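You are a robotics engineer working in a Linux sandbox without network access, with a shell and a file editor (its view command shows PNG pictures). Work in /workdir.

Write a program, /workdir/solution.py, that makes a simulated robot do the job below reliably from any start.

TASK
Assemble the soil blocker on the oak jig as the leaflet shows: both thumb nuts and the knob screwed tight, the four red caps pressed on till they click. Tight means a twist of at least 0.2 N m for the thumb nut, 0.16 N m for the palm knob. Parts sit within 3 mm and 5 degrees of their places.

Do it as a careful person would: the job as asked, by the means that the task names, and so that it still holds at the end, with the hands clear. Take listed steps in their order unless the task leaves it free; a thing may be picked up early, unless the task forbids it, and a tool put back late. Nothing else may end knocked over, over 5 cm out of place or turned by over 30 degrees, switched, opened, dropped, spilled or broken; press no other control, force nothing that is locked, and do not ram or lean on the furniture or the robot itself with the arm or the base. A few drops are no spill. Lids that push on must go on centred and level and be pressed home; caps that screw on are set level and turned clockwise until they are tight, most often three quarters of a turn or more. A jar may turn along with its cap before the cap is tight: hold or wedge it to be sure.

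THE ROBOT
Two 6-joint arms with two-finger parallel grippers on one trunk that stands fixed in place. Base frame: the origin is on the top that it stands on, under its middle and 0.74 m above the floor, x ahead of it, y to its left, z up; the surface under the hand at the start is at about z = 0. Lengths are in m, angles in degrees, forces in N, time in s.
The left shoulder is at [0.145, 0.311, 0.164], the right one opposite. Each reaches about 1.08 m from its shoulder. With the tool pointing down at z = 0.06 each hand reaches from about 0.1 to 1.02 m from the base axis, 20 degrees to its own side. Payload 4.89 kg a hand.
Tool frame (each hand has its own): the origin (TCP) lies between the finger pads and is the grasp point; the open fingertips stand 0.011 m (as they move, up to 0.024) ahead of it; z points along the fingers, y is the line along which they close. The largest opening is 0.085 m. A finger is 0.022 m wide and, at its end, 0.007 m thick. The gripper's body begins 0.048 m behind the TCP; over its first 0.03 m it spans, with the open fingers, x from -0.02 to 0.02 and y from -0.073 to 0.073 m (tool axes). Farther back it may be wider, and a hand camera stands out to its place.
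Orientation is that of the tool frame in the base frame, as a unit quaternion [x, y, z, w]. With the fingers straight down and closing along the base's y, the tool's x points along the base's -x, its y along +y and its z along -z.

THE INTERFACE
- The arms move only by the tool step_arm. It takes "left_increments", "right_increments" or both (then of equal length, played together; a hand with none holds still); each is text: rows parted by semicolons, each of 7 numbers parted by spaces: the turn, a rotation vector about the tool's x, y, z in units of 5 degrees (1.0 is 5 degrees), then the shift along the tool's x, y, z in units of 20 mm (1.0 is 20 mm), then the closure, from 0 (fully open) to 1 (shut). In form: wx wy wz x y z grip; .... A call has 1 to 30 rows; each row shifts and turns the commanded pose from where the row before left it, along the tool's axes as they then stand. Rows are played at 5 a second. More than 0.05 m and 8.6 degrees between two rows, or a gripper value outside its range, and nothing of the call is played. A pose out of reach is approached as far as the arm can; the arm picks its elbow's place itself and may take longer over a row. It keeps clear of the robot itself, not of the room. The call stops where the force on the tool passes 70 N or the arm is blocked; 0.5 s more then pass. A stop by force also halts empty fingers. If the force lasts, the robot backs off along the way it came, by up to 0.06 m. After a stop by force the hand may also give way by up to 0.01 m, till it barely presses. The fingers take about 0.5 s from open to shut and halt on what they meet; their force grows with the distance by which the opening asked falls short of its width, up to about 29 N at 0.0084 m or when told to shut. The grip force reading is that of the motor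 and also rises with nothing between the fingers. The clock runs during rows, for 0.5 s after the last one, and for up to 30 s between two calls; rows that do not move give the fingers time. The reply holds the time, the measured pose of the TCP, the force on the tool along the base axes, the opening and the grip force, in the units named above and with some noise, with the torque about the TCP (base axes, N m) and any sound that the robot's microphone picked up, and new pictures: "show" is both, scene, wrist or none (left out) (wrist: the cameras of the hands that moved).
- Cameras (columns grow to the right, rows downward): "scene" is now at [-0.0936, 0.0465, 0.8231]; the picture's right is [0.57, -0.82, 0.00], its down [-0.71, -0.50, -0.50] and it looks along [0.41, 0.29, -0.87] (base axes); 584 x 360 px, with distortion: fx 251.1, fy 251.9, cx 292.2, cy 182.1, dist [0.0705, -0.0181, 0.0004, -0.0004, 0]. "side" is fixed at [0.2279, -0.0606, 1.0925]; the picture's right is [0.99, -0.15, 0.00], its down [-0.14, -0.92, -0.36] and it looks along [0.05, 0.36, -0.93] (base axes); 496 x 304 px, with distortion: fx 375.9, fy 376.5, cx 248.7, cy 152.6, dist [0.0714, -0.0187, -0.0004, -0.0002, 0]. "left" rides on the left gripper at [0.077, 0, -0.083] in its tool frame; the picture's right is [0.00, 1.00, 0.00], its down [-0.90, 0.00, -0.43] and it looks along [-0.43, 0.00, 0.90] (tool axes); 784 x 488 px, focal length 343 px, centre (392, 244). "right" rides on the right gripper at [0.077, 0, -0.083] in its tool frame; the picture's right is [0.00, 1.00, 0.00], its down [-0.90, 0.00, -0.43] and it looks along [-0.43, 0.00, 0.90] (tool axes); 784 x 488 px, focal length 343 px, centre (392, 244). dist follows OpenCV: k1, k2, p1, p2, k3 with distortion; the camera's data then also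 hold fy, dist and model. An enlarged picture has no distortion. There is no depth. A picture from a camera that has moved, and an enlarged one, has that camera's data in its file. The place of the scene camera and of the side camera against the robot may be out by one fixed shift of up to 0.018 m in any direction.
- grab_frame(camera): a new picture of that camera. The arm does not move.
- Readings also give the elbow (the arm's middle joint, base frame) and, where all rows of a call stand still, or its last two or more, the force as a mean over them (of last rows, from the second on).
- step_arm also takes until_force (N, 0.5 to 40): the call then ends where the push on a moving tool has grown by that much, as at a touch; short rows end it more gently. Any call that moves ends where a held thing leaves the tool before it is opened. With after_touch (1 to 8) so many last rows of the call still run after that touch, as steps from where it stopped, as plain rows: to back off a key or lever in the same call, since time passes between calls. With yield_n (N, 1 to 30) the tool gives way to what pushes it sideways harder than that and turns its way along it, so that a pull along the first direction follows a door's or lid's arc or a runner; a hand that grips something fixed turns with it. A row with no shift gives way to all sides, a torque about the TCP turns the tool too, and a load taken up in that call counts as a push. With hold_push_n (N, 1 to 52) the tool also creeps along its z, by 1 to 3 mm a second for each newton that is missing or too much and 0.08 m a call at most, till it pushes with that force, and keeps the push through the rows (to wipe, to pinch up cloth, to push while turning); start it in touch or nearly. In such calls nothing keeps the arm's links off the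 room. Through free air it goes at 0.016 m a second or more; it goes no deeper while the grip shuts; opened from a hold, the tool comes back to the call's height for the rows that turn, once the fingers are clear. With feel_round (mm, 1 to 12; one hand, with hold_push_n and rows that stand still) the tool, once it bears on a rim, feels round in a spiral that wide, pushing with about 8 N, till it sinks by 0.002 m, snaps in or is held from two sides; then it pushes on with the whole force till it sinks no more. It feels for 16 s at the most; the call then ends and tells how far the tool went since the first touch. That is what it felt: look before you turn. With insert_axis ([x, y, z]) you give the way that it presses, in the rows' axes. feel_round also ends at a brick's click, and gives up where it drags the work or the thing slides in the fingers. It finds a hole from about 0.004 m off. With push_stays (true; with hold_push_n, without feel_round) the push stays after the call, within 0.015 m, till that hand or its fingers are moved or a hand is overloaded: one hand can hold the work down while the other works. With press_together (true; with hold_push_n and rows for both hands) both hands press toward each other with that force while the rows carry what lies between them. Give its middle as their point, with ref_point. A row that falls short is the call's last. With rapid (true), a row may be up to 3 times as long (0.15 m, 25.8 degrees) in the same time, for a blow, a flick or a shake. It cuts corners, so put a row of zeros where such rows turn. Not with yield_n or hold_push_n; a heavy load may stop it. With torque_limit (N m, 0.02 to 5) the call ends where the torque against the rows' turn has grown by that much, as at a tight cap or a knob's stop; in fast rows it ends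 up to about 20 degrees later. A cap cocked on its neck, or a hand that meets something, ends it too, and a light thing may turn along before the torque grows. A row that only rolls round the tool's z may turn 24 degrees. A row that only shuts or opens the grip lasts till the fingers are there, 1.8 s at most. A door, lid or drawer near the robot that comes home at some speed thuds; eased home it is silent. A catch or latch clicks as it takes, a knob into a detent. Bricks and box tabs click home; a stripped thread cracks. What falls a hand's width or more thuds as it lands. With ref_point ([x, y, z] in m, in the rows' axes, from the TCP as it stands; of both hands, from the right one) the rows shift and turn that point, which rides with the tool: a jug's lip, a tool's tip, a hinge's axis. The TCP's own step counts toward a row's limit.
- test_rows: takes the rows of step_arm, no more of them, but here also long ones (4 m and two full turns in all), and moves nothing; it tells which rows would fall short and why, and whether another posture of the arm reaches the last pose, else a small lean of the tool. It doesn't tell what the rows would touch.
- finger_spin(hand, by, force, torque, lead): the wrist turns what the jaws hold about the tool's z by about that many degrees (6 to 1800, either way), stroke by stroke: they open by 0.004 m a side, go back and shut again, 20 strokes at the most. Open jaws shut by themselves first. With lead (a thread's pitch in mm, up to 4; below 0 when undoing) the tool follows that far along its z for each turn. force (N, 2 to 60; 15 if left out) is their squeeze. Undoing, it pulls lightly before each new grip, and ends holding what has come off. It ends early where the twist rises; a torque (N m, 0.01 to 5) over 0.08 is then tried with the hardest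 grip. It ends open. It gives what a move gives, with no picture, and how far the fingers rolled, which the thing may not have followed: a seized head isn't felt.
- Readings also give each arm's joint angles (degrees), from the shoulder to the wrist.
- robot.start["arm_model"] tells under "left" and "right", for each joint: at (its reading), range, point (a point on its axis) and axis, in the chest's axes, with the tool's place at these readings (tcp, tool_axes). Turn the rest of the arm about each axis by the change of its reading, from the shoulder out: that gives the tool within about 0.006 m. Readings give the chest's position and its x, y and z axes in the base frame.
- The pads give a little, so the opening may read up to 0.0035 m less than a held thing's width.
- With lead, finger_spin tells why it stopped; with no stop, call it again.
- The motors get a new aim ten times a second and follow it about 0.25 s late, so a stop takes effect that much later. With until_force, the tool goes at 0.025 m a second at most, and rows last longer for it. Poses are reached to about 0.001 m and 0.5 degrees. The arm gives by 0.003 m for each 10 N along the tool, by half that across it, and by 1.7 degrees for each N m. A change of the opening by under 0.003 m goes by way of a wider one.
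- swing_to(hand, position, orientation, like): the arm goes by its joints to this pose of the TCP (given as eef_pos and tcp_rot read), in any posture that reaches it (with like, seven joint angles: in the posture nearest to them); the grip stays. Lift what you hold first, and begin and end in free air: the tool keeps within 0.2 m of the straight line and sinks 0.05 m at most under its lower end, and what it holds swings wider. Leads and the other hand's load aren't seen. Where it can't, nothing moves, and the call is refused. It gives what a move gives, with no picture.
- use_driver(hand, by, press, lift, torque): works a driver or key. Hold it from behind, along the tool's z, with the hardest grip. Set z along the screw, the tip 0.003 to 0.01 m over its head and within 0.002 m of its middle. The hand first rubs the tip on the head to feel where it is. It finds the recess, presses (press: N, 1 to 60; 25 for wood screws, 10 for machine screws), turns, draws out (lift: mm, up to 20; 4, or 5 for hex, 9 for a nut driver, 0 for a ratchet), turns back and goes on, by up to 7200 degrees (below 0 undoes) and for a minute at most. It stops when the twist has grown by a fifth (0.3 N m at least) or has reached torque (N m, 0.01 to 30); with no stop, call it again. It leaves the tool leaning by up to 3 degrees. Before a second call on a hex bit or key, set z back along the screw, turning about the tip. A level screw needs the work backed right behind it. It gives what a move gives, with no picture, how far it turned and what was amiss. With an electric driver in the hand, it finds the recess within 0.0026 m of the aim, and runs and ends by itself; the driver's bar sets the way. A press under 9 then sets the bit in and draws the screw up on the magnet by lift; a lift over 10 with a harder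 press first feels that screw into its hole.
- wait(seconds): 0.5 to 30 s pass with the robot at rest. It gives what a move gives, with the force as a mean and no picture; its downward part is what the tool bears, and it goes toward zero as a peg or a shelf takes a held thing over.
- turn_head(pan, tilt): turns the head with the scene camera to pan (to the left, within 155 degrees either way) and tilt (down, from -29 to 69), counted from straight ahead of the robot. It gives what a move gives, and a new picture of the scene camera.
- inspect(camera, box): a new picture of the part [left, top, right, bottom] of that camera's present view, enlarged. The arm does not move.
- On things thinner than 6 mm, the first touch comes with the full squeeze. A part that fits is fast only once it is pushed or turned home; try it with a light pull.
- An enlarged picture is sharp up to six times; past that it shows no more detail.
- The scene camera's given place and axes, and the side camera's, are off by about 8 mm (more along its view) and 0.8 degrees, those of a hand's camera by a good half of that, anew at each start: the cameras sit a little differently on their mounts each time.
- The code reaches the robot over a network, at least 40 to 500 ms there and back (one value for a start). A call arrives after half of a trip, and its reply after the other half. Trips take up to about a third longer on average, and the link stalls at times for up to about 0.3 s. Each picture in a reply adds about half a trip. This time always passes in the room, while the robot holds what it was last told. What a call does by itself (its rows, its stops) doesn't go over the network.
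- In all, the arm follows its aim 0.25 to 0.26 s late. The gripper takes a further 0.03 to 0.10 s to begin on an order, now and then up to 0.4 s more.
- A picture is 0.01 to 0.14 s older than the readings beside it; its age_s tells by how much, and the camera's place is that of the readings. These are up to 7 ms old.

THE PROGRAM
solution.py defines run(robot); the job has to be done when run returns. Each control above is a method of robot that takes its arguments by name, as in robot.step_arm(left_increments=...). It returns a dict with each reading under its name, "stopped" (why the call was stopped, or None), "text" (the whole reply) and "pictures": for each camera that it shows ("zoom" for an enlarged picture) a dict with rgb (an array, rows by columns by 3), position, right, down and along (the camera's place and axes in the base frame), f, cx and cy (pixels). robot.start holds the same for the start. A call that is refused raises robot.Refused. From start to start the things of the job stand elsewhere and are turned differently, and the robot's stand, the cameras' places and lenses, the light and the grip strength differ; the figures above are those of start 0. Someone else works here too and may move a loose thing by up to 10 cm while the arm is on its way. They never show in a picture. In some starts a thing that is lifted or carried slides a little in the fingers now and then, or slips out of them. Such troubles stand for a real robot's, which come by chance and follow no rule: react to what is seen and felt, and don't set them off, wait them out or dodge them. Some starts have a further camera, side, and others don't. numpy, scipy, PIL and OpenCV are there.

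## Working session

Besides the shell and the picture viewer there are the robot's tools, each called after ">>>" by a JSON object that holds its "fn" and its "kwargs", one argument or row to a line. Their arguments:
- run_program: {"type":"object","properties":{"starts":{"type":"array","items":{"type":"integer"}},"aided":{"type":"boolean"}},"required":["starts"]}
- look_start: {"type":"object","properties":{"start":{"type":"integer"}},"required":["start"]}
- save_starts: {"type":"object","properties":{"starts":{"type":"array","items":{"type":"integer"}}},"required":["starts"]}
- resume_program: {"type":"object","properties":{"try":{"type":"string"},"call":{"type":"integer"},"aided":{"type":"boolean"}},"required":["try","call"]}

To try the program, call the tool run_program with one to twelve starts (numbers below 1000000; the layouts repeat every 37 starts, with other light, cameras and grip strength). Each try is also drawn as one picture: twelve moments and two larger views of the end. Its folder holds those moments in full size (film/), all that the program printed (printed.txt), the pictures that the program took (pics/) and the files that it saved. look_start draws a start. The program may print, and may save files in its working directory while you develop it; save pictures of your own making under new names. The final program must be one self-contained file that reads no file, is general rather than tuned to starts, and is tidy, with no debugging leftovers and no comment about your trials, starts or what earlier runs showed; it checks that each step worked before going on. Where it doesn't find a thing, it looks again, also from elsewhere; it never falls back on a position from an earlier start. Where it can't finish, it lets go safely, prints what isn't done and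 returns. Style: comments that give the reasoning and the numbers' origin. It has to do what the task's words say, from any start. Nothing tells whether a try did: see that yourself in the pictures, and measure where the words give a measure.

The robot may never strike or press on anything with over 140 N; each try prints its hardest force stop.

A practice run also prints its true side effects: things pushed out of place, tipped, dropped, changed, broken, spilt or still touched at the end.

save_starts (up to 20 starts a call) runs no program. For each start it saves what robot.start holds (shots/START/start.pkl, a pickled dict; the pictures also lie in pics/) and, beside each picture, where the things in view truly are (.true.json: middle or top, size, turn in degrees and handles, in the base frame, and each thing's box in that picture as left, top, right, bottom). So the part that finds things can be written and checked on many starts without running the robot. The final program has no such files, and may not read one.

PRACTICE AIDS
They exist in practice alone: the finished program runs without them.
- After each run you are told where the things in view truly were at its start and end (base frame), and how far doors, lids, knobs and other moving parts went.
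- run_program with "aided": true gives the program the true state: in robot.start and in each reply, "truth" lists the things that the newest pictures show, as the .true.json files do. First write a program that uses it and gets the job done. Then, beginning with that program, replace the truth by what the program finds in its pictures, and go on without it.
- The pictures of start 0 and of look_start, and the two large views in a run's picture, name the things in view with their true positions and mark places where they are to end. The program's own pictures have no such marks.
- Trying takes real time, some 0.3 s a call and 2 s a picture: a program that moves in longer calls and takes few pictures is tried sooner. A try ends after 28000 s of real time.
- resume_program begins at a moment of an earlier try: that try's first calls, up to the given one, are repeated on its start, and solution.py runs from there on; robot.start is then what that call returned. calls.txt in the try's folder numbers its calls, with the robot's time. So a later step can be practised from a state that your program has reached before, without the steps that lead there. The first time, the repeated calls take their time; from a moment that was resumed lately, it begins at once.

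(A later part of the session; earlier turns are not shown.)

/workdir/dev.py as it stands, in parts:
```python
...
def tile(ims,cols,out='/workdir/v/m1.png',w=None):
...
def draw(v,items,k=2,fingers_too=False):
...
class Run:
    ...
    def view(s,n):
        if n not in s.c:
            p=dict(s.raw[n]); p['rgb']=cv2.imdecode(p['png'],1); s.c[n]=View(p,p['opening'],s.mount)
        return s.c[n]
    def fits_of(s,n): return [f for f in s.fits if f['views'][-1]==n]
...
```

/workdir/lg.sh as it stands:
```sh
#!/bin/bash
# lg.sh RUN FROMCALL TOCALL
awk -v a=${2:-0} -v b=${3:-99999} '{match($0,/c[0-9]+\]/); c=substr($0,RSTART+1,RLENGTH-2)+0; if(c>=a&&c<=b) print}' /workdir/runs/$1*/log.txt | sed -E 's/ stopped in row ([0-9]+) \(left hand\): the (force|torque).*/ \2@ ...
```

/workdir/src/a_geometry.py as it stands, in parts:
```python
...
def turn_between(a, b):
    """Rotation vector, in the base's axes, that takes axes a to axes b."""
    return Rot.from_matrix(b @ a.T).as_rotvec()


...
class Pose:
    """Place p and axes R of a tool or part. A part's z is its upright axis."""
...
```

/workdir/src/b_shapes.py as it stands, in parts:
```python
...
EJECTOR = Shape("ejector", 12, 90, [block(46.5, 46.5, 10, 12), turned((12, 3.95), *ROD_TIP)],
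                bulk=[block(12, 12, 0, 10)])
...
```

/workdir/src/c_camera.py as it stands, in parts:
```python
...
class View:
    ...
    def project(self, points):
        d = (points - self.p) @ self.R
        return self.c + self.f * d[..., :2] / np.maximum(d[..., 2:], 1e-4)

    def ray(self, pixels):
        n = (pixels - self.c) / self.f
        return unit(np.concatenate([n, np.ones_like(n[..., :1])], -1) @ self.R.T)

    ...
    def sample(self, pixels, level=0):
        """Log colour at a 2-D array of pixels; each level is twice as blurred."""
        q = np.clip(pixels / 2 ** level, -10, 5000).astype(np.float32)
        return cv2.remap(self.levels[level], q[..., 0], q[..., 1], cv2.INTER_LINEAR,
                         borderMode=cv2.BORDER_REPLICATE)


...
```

```bash
cd /workdir && ./lg.sh 036_start5 0 400 | grep -vE 'settle|test:' | head -120; tail -1 runs/036_start5/log.txt
```

```text
[ 38 c19] take_stock 
[ 38 c19] -> bench 1.4 jig [262.8 470.6 1.4] y90.0 t0.0 mould:1 ejector:4 guide bar:1 thumb nut:2 spring:4 press bar:1 cap:4 knob:1
[ 38 c19] step mould 0
[ 77 c27] fit close_in mould v9 q0.91 [522. 523.9 0.7] y86.4 t0.0 d[ 0. -0.4 -0. ] true [522. 524. 53.] foot 0 y-94.0 t0
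[ 77 c27] pick mould
[ 86 c32] fit refit mould v10 q1.00 [521.2 523.6 29.5] y-93.3 t0.3 d[-0.1 0.7 -0.1] true [521. 523. 81.] foot 29 y-93.0 t0
[ 86 c32] held True slid [-0.7 -0.2 -0.1] turn [ 0. -0.2 0. ]
[ 86 c32] -> True tool [-93.6 0. 10. ] kind (0, 10, 0) w 0.0539
[ 86 c32] insert mould
[ 93 c35] fit refit mould v11 q1.00 [261.8 470.4 92.4] y-90.0 t0.1 d[-0.1 0.7 -0.1] true [262. 470. 144.] foot 91 y-90.0 t1
[ 93 c35] held True slid [-0.8 -0.1 -0.1] turn [-0. -0.1 -0.1]
[ 100 c37] step: [262.7 470.3 101.6] [-0.7, -0.6, -2.2] 0.0539 force@18
[ 103 c39] fit refit mould v12 q0.48 [262.8 466.1 77.6] y-89.6 t4.1 d[ 0.3 -0.8 0. ] true [263. 471. 124.] foot 72 y-90.0 t0
[ 103 c39] held False slid [-0.4 -0.2 -5.3] turn [ 0.1 -0.4 -0. ]
[ 103 c39] ! insert Setback('it has slid in the fingers')
[ 103 c39] ! step Setback('it has slid in the fingers')
[ 103 c39] set_down mould
[ 114 c42] step: [522. 523.5 116.3] [1.1, -0.3, -4.7] 0.0539 force@9
[ 118 c44] step mould 0
[ 118 c44] search mould
[ 144 c56] take_stock 
[ 144 c56] -> bench 1.4 jig [262.8 470.6 1.4] y90.0 t0.0 mould:0 ejector:4 guide bar:1 thumb nut:2 spring:4 press bar:1 cap:4 knob:1
[ 192 c65] fit examine mould v19 q0.82 [510.6 510.8 15.5] y178.4 t8.3 d[ 0.1 0.3 -0.4] true [518. 510. 67.] foot -4 y-2.0 t8
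[ 192 c65] -> ['[510.6 510.8 15.5] y178.4 t8.3']
[ 200 c73] fit close_in mould v20 q0.93 [510.3 510.6 15.5] y178.5 t8.4 d[-0.1 -0.2 -0. ] true [518. 510. 67.] foot -4 y-2.0 t8
[ 200 c73] pick mould
[ 210 c77] step: [519.7 508. 119.7] [0.4, -0.1, -0.5] 0.0 stopped in row 6 (left hand): the held thing left the tool; the commanded pose is now the measured o
[ 210 c77] ! pick Dropped()
[ 210 c77] ! step Dropped()
[ 212 c78] step mould 0
[ 212 c78] search mould
[ 239 c90] take_stock 
[ 239 c90] -> bench 1.4 jig [262.8 470.6 1.4] y90.0 t0.0 mould:0 ejector:4 guide bar:1 thumb nut:2 spring:4 press bar:1 cap:4 knob:1
[ 286 c99] fit examine mould v27 q0.82 [511.3 506.2 15.5] y179.1 t8.2 d[-0.2 0.1 0. ] true [519. 505. 67.] foot -4 y-1.0 t8
[ 286 c99] -> ['[511.3 506.2 15.5] y179.1 t8.2']
[ 294 c107] fit close_in mould v28 q0.93 [511.1 506.4 15.5] y179.1 t8.4 d[-0. 0.1 -0.1] true [519. 505. 67.] foot -4 y-1.0 t8
[ 294 c107] pick mould
[ 305 c113] fit refit mould v29 q0.93 [511.5 506.3 44.1] y-0.8 t7.7 d[-0.2 -0.1 -0. ] true [519. 505. 96.] foot 25 y-1.0 t8
[ 305 c113] held True slid [-0.3 -0.1 -0. ] turn [-0. -0.9 0.1]
[ 305 c113] -> True tool [-1. 0.5 18.3] kind (0, 10, 0) w 0.0541
[ 305 c113] insert mould
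[ 312 c116] fit refit mould v30 q1.00 [262.4 470.7 91.6] y-89.9 t0.1 d[-0.2 -0.3 -0. ] true [263. 470. 143.] foot 89 y-90.0 t1
[ 312 c116] held True slid [ 0.1 -0.2 -0. ] turn [ 0.1 -0.8 0.1]
[ 319 c118] step: [263. 473. 97.1] [0.0, -0.7, -2.7] 0.0541 force@19
[ 319 c118] -> tool [-90. 0. 11.] off [-0. 0.8 -0.8] click False
[ 330 c123] fit measure mould v31 q0.79 [262.7 470.7 21. ] y-90.0 t0.0 d[-0.1 -0.7 -0.4] true [263. 471. 73.] foot 20 y-90.0 t0
[ 330 c123] step ejector 0
[ 330 c124] fit measure mould v32 q0.79 [262.7 470.7 21.1] y-90.0 t0.0 d[-0. 0. -0.4] true [263. 471. 73.] foot 20 y-90.0 t0
[ 339 c129] fit close_in ejector v33 q0.96 [501.2 320. 6.5] y88.6 t0.1 d[ 0. -0.1 0. ] true [501. 320. 77.] foot 6 y-92.0 t0
[ 339 c129] pick ejector
[ 348 c134] fit refit ejector v34 q0.92 [500.9 319.7 36.4] y-1.2 t0.0 d[ 0.1 -0.1 -0. ] true [501. 319. 107.] foot 36 y-91.0 t0
[ 348 c134] held True slid [ 0. -0.1 -0. ] turn [-0. -0.1 0.1]
[ 348 c134] -> True tool [-1.4 -0. 30. ] kind (0, 30, 0) w 0.0081
[ 348 c134] insert ejector
[ 355 c137] fit refit ejector v35 q0.91 [263.3 547.6 111. ] y-0.0 t0.5 d[ 0.3 -0.1 0. ] true [264. 547. 182.] foot 110 y-90.0 t0
[ 355 c137] held True slid [ 0.6 -0.1 0. ] turn [ 0. 0.3 -0.1]
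[ 362 c140] step: [265. 546.5 193.3] [0.5, 0.7, 0.4] 0.0081 force@13
[ 362 c140] -> tool [ 0.1 0.1 29.5] off [ 0.1 -0.2 -0.8] click False
[ 369 c145] fit measure rod v36 q0.78 [263. 547.3 59.5] y-0.0 t0.0 d[ 0.3 -0. 0. ] true [263. 546. 129.] foot 58 y-90.0 t0
[ 369 c145] step ejector 1
[ 369 c146] fit measure mould v37 q0.80 [262.6 470.6 21. ] y-90.0 t0.0 d[-0. -0.1 -0.4] true [263. 471. 73.] foot 20 y-90.0 t0
[ 380 c152] fit close_in ejector v38 q0.97 [581.3 317.9 6.5] y88.7 t0.0 d[ 0.3 -0.2 -0. ] true [581. 318. 77.] foot 6 y-92.0 t0
[ 380 c152] pick ejector
[ 394 c161] fit refit ejector v39 q0.99 [581.2 318.5 36.2] y88.7 t0.2 d[ 0.2 0.7 -0. ] true [581. 318. 107.] foot 36 y-91.0 t0
[ 394 c161] held True slid [ 0.8 -0.1 0. ] turn [-0.1 0.1 0.2]
[ 394 c161] -> True tool [88.7 0. 25. ] kind (0, 25, 0) w 0.0078
[ 394 c161] insert ejector
[ 401 c164] fit refit ejector v40 q0.90 [262.1 496.1 109.8] y-0.1 t0.0 d[ 0.1 -0.1 0. ] true [263. 496. 180.] foot 109 y180.0 t0
[ 401 c164] held True slid [0.1 0. 0. ] turn [-0.1 0. 0.1]
[ 407 c166] step: [265.3 495.5 194.6] [-0.1, -0.3, 1.7] 0.0078 force@13
[ 407 c166] -> tool [-0.3 0.2 25. ] off [-0.2 0.1 -1. ] click False
[ 414 c171] fit measure rod v41 q0.72 [263. 496.2 59.5] y-0.2 t0.0 d[ 0.5 -0.1 0. ] true [263. 495. 129.] foot 58 y180.0 t0
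[ 414 c171] step ejector 2
[ 414 c172] fit measure mould v42 q0.82 [262.7 470.7 21. ] y-90.0 t0.0 d[ 0.1 0.1 -0.4] true [263. 471. 73.] foot 20 y-90.0 t0
[ 424 c177] fit close_in ejector v43 q0.96 [499. 240.1 6.5] y88.6 t0.1 d[-0.1 0. 0. ] true [499. 240. 77.] foot 6 y-92.0 t0
[ 424 c177] pick ejector
[ 434 c183] fit refit ejector v44 q0.91 [498.7 240.3 36.3] y-6.4 t0.3 d[ 0.4 -0. -0. ] true [499. 240. 105.] foot 34 y-97.0 t0
[ 434 c183] held True slid [ 0.6 -0. -0. ] turn [-0. 0.3 -5. ]
[ 434 c183] -> True tool [-1.4 -0. 24.9] kind (0, 25, 0) w 0.0081
[ 434 c183] insert ejector
[ 439 c185] step: [407.6 320.3 212.3] [-0.3, 0.3, 0.0] 0.0001 stopped in row 12 (left hand): the held thing left the tool; the commanded pose is now the measured 
[ 439 c185] ! insert Dropped()
[ 439 c185] ! step Dropped()
[ 441 c186] step ejector 2
[ 446 c189] fit measure mould v45 q0.83 [262.8 470.5 21. ] y-90.0 t0.0 d[ 0. -0.2 -0.4] true [263. 471. 73.] foot 20 y-90.0 t0
[ 446 c189] search ejector
[ 471 c201] take_stock 
[ 471 c201] -> bench 1.4 jig [262.8 470.6 1.4] y90.0 t0.0 mould:0 ejector:1 guide bar:1 thumb nut:2 spring:4 press bar:1 cap:4 knob:1
[ 545 c225] take_stock 
[ 545 c225] -> bench 1.4 jig [262.8 470.6 1.4] y90.0 t0.0 mould:0 ejector:1 guide bar:1 thumb nut:2 spring:4 press bar:1 cap:4 knob:1
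[ 545 c225] -> ['[578.9 238.1 6.7] y88.6 t0.0']
[ 587 c232] fit close_in ejector v58 q0.97 [579.5 237.9 6.7] y88.5 t0.1 d[ 0.6 -0.1 -0. ] true [579. 238. 77.] foot 6 y-92.0 t0
[ 587 c232] pick ejector
[ 599 c239] fit refit ejector v59 q0.96 [580. 238. 36.1] y88.8 t0.0 d[ 0.3 0.5 -0. ] true [580. 237. 107.] foot 36 y-91.0 t0
[ 599 c239] held True slid [ 0.4 -0.1 -0. ] turn [-0.2 -0.1 0.4]
[ 599 c239] -> True tool [88.5 -0. 25.1] kind (0, 25, 0) w 0.0079
[ 599 c239] insert ejector
[ 606 c242] fit refit ejector v60 q0.94 [263.5 443.9 109.9] y0.3 t0.3 d[ 0.2 -0.1 0. ] true [264. 444. 180.] foot 109 y-180.0 t0
[ 606 c242] held True slid [0.3 0. 0. ] turn [-0.1 0.1 0.4]
[ 615 c246] step: [265. 443.9 195.2] [0.3, 0.3, 0.8] 0.0079 force@13
[ 615 c246] -> tool [-0.5 0.1 24.7] off [ 0.3 -0.3 -0.7] click False
[ 622 c251] fit measure rod v61 q0.72 [263.8 444.3 59.5] y-0.1 t0.0 d[ 0.7 -0.2 0. ] true [264. 444. 129.] foot 58 y180.0 t0
[ 622 c251] step ejector 3
[ 622 c252] fit measure mould v62 q0.83 [262.7 470.5 21. ] y-90.0 t0.0 d[-0.1 0. -0.4] true [263. 471. 73.] foot 20 y-90.0 t0
[ 622 c252] search ejector
[ 668 c276] take_stock 
[ 668 c276] -> bench 1.4 jig [262.8 470.6 1.4] y90.0 t0.0 mould:0 ejector:0 guide bar:1 thumb nut:2 spring:4 press bar:1 cap:4 knob:1
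[ 719 c285] fit examine ejector v73 q0.54 [464.5 305.9 25.1] y-105.8 t99.0 d[ 0.2 0.3 -0.7] true [395. 326. 14.] foot -20 y164.0 t99
[ 719 c285] -> ['[464.5 305.9 25.1] y-105.8 t99.0']
[ 734 c290] fit close_in ejector v74 q0.43 [465.3 306.7 25.1] y-104.8 t99.1 d[ 0.5 -0.4 0. ] true [395. 326. 14.] foot -20 y164.0 t99
[ 734 c290] pick ejector
[ 744 c296] fit refit ejector v75 q0.66 [464.6 307.5 58.1] y172.5 t100.1 d[-0.3 -0.2 1.5] true [395. 326. 45.] foot 11 y163.0 t99
[ 744 c296] held True slid [ 1.5 -0.2 0. ] turn [-0.1 -1.1 -0. ]
[ 744 c296] -> True tool [-14.8 1.3 5.9] kind (1, 105, 0) w 0.0075
[ 744 c296] set_down ejector
[ 756 c298] step: [522.2 522.8 39.9] [-1.1, -0.6, 0.0] 0.0075 force@17
[ 760 c300] search ejector
[ 786 c312] take_stock 
[ 786 c312] -> bench 1.4 jig [262.8 470.6 1.4] y90.0 t0.0 mould:0 ejector:0 guide bar:1 thumb nut:2 spring:4 press bar:1 cap:3 knob:1
[ 862 c336] take_stock 
[  1463 c526] end cpu 3855.116537606
```

```bash
cd /workdir && cat > t30.py <<'E'
from dev import *
R=Run('036_start5')
for n,r in enumerate(R.raw[:112]):
    if r['f']<350:
        v=R.view(n); d=[np.linalg.norm(v.p-R.view(k).p) for k in range(9)]; k=int(np.argmin(d))
        if d[k]<0.02 and n>8: print(n,k,round(d[k]*1000,1),round(np.degrees(np.linalg.norm(turn_between(v.R,R.view(k).R))),2),r['opening'],end=' | ')
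def diff(a,b):
    va,vb=R.view(a),R.view(b)
    px=np.stack(np.meshgrid(np.arange(784.),np.arange(488.)),-1); ray=vb.ray(px); P=vb.p+ray*((0.001-vb.p[2])/ray[...,2:])
    old=va.sample(va.project(P)); d=vb.levels[0]-old; d-=np.median(d,axis=(0,1))
    return 128+cv2.GaussianBlur(d,(0,0),0.8)*400
import sys
ims=[]
for a,b in [(0,80),(4,84)]:
    ims+=[R.view(b).rgb,diff(a,b)]
tile(ims,2)
E
python t30.py
```

```text
14 3 6.7 85.5 0.0754 | 22 3 15.6 85.77 0.085 | 50 1 3.0 0.17 0.085 | 51 2 4.1 0.2 0.085 | 52 3 2.0 0.2 0.085 | 53 4 1.8 0.22 0.085 | 54 5 2.1 0.06 0.085 | 55 6 2.7 0.17 0.085 | 56 7 0.8 0.21 0.085 | 57 8 3.2 0.1 0.085 | 63 1 2.2 0.28 0.0262 | 64 2 3.5 0.28 0.0262 | 65 3 1.3 0.43 0.0262 | 66 4 2.4 0.28 0.0262 | 67 5 2.0 0.46 0.0262 | 68 6 2.5 0.26 0.0262 | 69 7 1.8 0.24 0.0262 | 70 8 3.9 0.04 0.0262 | 77 3 11.6 85.34 0.0257 | 80 1 2.4 0.46 0.0257 | 81 2 3.0 0.32 0.0257 | 82 3 1.6 0.35 0.0257 | 83 4 1.3 0.12 0.0257 | 84 5 2.8 0.41 0.0257 | 85 6 2.3 0.08 0.0257 | 86 7 2.9 0.38 0.0257 | 87 8 1.6 0.12 0.0257 | 89 1 2.9 0.38 0.0257 | 90 2 4.0 0.37 0.0257 | 91 3 1.6 0.34 0.0257 | 92 4 2.5 0.13 0.0257 | 93 5 3.0 0.35 0.0257 | 94 6 3.1 0.15 0.0257 | 95 7 2.4 0.34 0.0257 | 96 8 2.7 0.14 0.0257 | 98 1 1.9 0.43 0.0257 | 99 2 3.0 0.15 0.0257 | 100 3 2.1 0.27 0.0257 | 101 4 0.7 0.22 0.0257 | 102 5 3.0 0.35 0.0257 | 103 6 2.0 0.05 0.0257 | 104 7 1.6 0.36 0.0257 | 105 8 3.6 0.21 0.0257 | 107 1 3.4 0.14 0.0257 | 108 2 1.9 0.55 0.0257 | 109 3 2.0 0.25 0.0257 | 110 4 1.6 0.25 0.0257 | 111 5 3.2 0.35 0.0257 | 
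```

```bash
cd /workdir && sed -i 's/^for n,r in enumerate(R.raw\[:112\])/for n,r in enumerate(R.raw[:0])/; s/\[(0,80),(4,84)\]/[(2,81),(4,66),(8,70)]/' t30.py && python t30.py
```

```text
(no output)
```

View /workdir/v/m1.png

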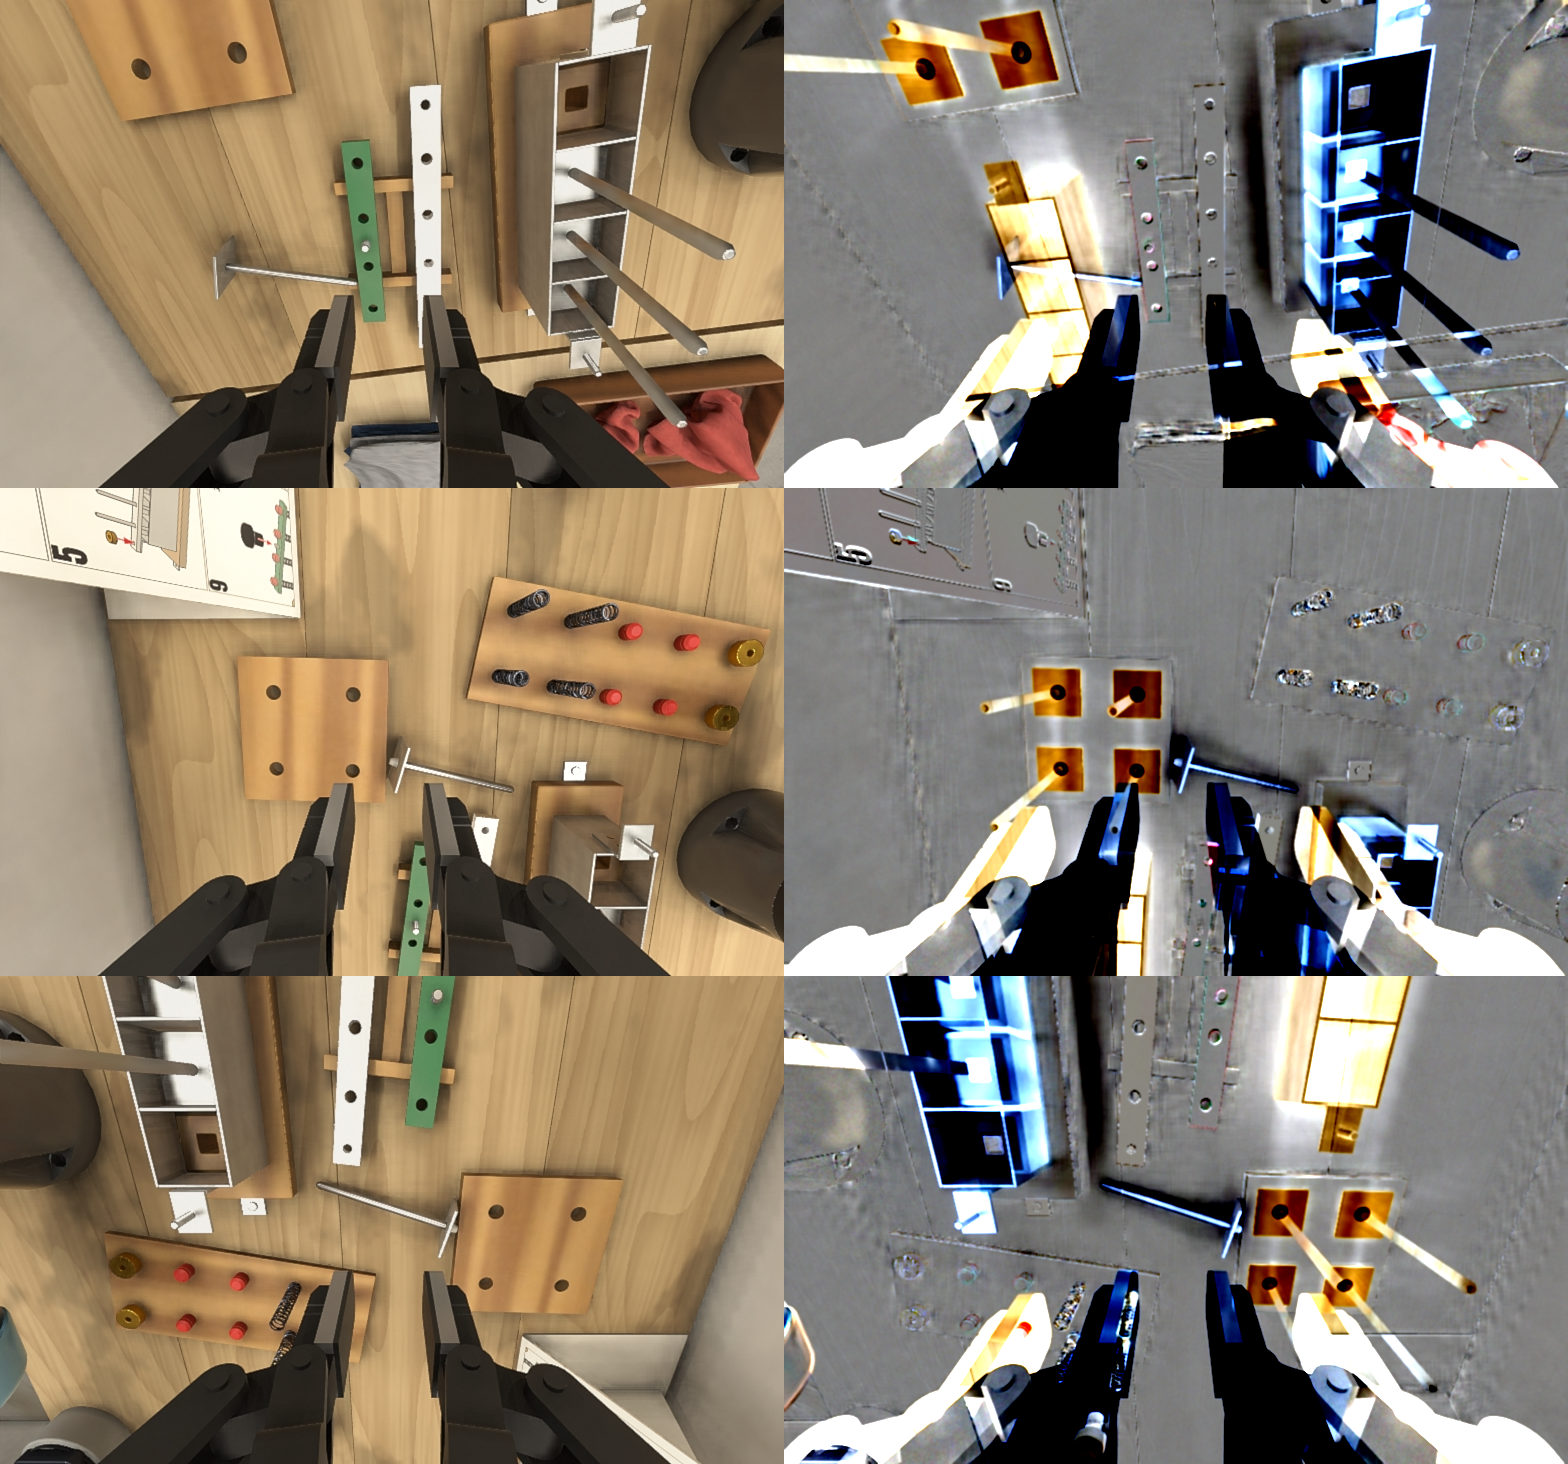

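```bash
cd /workdir && cat > t31.py <<'E'
from dev import *
R=Run('036_start5')
f=R.fits_of(73)[-1]; pose=Pose(*f['end'])
ims=[]
for n in (71,73):
    v=R.view(n); ims.append(draw(v,[(EJECTOR,pose)],k=1))
    L=v.levels[0]; t=cv2.GaussianBlur(L@np.float32([-1,0,1]),(0,0),1); ims.append((t+0.9)*280)
tile(ims,2)
E
python t31.py
```

```text
(no output)
```

View /workdir/v/m1.png

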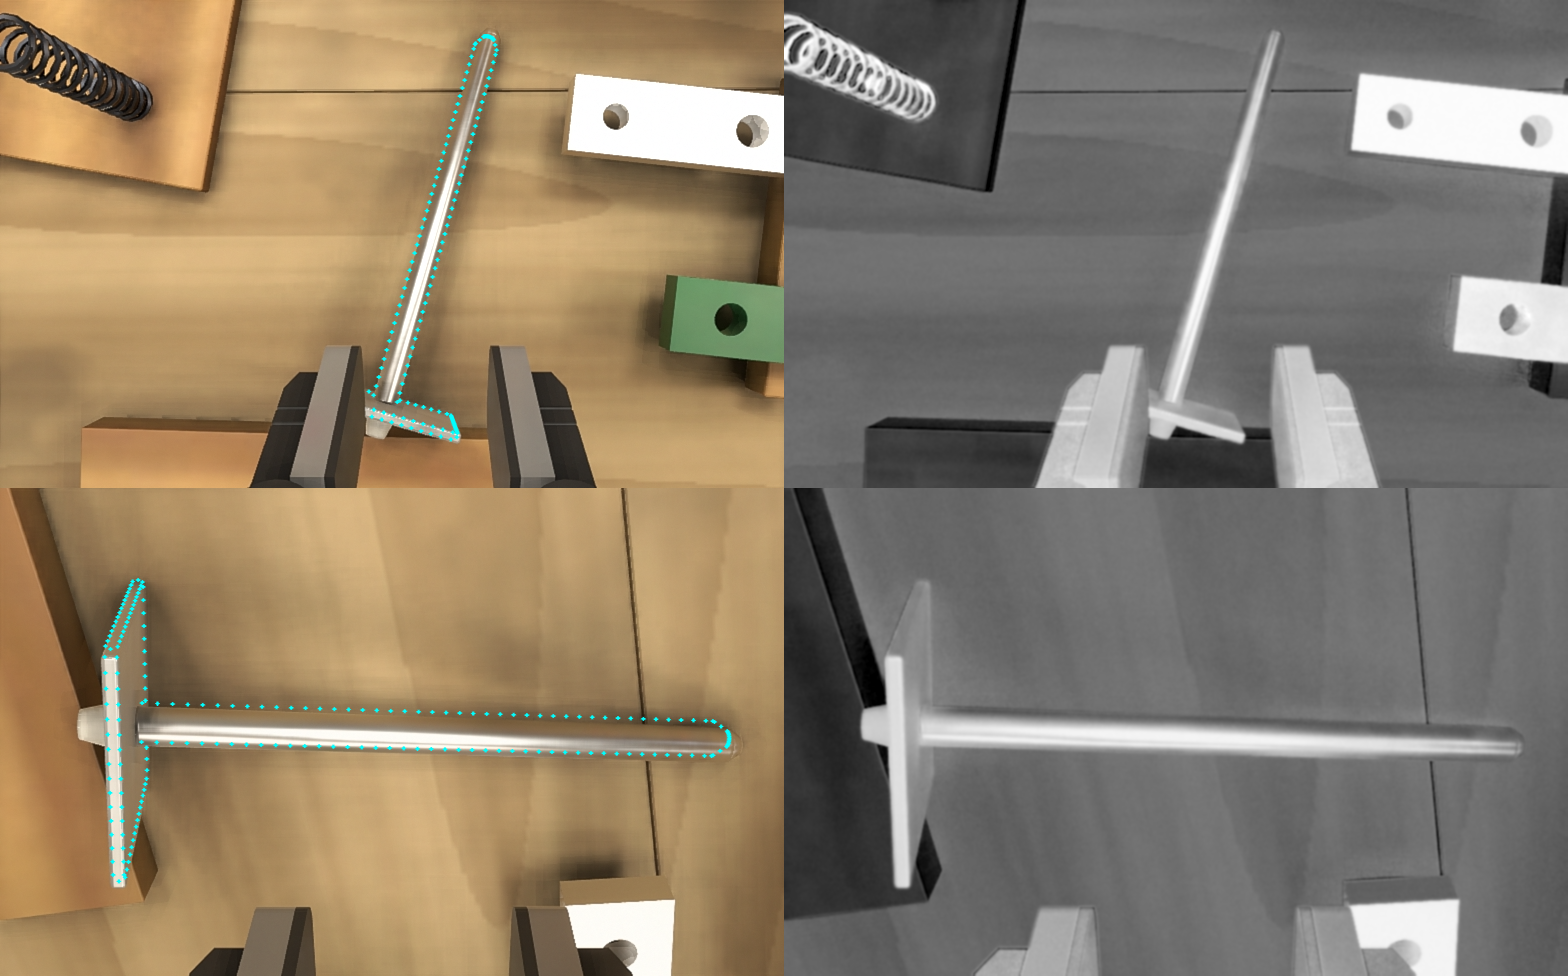

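```bash
cd /workdir && cat > t32.py <<'E'
from dev import *
import sys
ims=[]
for run,n in (('036_start5',66),('035_start8',4),('036_start1',4),('036_start3',6)):
    R=Run(run); v=R.view(n); out=np.zeros(v.rgb.shape)
    L=cv2.GaussianBlur(v.levels[0],(0,0),0.8)
    def hit(c):
        s=L@np.float32(c); return s-np.median(s)>1
    grey,dark,red,brass=hit(np.array([-1,0,1])/0.22),hit(np.array([-.6,-.3,.2])/0.6),hit(np.array([1,-1,0])/0.5),hit(np.array([-0.5,1.5,-1])/0.3)
    out=v.rgb*0.3
    out[grey]=(150,150,150); out[dark]=(0,0,255); out[brass]=(255,255,0); out[red]=(255,0,0)
    ims.append(out)
tile(ims,2)
E
python t32.py; grep -E 'stroke|->' runs/036_start1/log.txt | grep -E 'stroke [0-9]' | cut -c1-200 | head -24
```

```text
[   405 c217]    stroke 1 -0.02/24.1 f [-0.1 -1.2  0.2] open -0.02 c [263.5 590.1 121.5]
[   460 c241]    stroke 9 -0.04/24.0 f [ 0.3 -0.1  0. ] open -0.01 c [263.3 590.  120.3]
[   516 c265]    stroke 17 -0.05/24.1 f [-0.3 -1.7  0.2] open 0.01 c [263.1 589.9 119.2]
[   571 c289]    stroke 25 -0.05/24.1 f [0.8 0.6 0.5] open 0.02 c [262.9 589.8 118.1]
[   626 c313]    stroke 33 0.03/24.0 f [-0.4 -0.2  0.2] open 0.01 c [262.9 589.8 116.9]
[   683 c337]    stroke 41 -0.04/23.8 f [-0.9  2.2  0.9] open -0.02 c [262.9 590.1 115.8]
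[   754 c372]    stroke 49 -0.10/23.9! 0.19/23.9 0.18/23.9 0.15/24.2 0.18/24.8 0.13/24.8 0.13/25.0 0.17/25.0 0.16/25.7 0.10/25.7 0.18/25.7 -0.00/25.7 f [0.2 1.6 0. ] open 0.03 c [262.9 590.1 115.6]
[   783 c391]    stroke 50 0.09/25.5 0.01/25.5 -0.01/25.5 -0.02/25.1 0.04/25.1 -0.06/24.9 -0.13/24.2 -0.07/23.9 0.18/23.9 0.11/23.9 0.20/24.2 0.13/24.8 0.14/25.2 0.15/25.2 0.06/25.7 0.08/25.7 0.11/25.
[   811 c410]    stroke 51 0.13/25.7 0.07/25.7 0.05/25.7 -0.01/25.7 0.01/25.3 -0.09/25.3 -0.05/24.8 -0.06/24.3 0.14/24.1 0.19/24.1 0.17/24.5 0.18/24.8 0.16/25.1 0.14/25.1 0.15/25.7 0.12/25.7 0.09/25.7
[   840 c429]    stroke 52 0.09/25.7 0.08/25.7 0.07/25.7 0.01/25.7 0.05/25.1 -0.03/25.1 -0.08/24.9 -0.05/24.7 -0.05/24.1 0.12/23.4 0.23/24.1 0.19/24.2 0.19/24.6 0.17/25.3 0.15/25.3 0.13/25.7 0.07/25.7
[   868 c448]    stroke 53 0.11/25.9 0.10/25.9 0.01/25.9 0.00/25.9 0.07/25.9 0.00/25.5 0.00/24.8 -0.06/24.8 -0.05/24.7 0.01/24.3 0.18/24.3 0.17/24.6 0.18/24.7 0.15/25.1 0.14/25.1 0.16/25.4 0.10/25.4 f
[   898 c467]    stroke 54 0.20/25.6 0.13/25.6 0.14/25.6 0.10/25.6 0.10/25.6 0.01/25.2 -0.06/25.2 -0.01/25.1 -0.03/24.4 0.02/24.0 0.14/24.0 0.27/24.3 0.20/24.7 0.19/24.7 0.17/25.1 0.13/25.7 0.11/25.7 
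[   919 c481]    stroke 55 0.08/25.6 0.17/25.6 0.08/25.6 0.07/25.6 0.13/25.6 -0.04/25.6 0.00/25.1 0.00/24.9 -0.04/24.9 -0.08/24.2 0.08/23.9 0.31/23.9 f [-0.5  0.8  0.8] open -0.00 c [263.3 589.9 115.6
[   947 c500]    stroke 56 0.15/25.0 0.17/25.6 0.06/25.6 0.05/25.6 0.07/25.6 0.04/25.6 0.02/25.2 0.02/25.2 -0.01/24.6 -0.06/24.5 0.09/24.1 0.22/24.1 0.27/24.4 0.18/24.7 0.23/25.3 0.16/25.3 0.12/25.8 f
[   975 c519]    stroke 57 0.15/25.1 0.12/25.5 0.16/25.5 0.09/25.5 0.05/25.5 0.03/25.5 0.05/25.2 -0.07/25.2 -0.06/24.6 -0.08/24.5 0.02/24.1 0.21/24.1 0.22/24.2 0.19/24.8 0.20/24.8 0.16/25.4 0.13/25.4 
[  1003 c538]    stroke 58 0.17/25.5 0.14/25.6 0.19/25.6 0.08/25.6 0.09/25.6 -0.04/25.6 0.02/25.6 -0.02/25.2 -0.03/24.6 -0.05/24.3 -0.12/24.4 0.13/24.4 0.19/24.4 0.20/24.4 0.18/24.8 0.21/25.1 0.17/25.
[  1032 c557]    stroke 59 0.14/25.0 0.08/25.3 0.17/25.3 0.10/25.3 0.09/25.3 0.02/25.3 0.08/25.3 -0.02/25.0 -0.02/25.0 -0.02/24.5 -0.09/24.5 0.09/23.7 0.24/23.7 0.25/24.6 0.17/24.7 0.18/25.2 0.20/25.2
[  1062 c576]    stroke 60 0.25/25.0 0.15/25.0 0.11/25.7 0.15/25.7 0.11/25.7 -0.00/25.7 0.02/25.7 -0.00/25.0 -0.05/25.0 -0.05/24.6 -0.09/24.4 -0.04/24.1 0.21/24.1 0.18/24.4 0.20/24.9 0.18/25.1 0.15/25
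[  1091 c595]    stroke 61 0.22/25.1 0.14/25.3 0.16/25.7 0.07/25.7 0.03/25.7 0.06/25.7 0.03/25.7 -0.01/25.7 -0.04/25.0 -0.09/24.9 -0.05/24.5 -0.04/23.8 0.16/23.8 0.23/23.8 0.17/24.7 0.25/24.7 0.19/25.
[  1215 c669]    stroke 1 0.00/24.1 f [0.1 1.3 0. ] open -0.00 c [263.5 349.7 121.3]
[  1298 c693]    stroke 9 0.01/23.9 f [-0.9 -0.1  0.1] open 0.05 c [263.3 349.6 118.7]
[  1380 c717]    stroke 17 -0.04/23.6 f [0.5 0.3 0.2] open -0.01 c [263.2 349.7 116.1]
[  1432 c741]    stroke 20 -0.12/23.8! 0.21/23.8 0.17/24.5 0.16/24.6 0.11/24.6 0.15/25.2 0.12/25.8 0.12/25.8 0.10/25.8 0.11/25.8 0.10/25.8 0.08/25.8 0.03/25.3 0.00/25.3 -0.02/24.9 -0.09/24.5 f [-0.1  
[  1494 c783]    stroke 21 0.11/25.6 0.09/25.6 0.09/25.6 0.04/25.6 -0.03/25.6 0.04/25.6 -0.03/24.8 -0.07/24.9 -0.09/24.4 0.02/24.2 0.16/24.2 0.24/24.2 0.23/24.6 0.17/24.8 0.11/25.3 0.16/25.3 0.06/25.8
```

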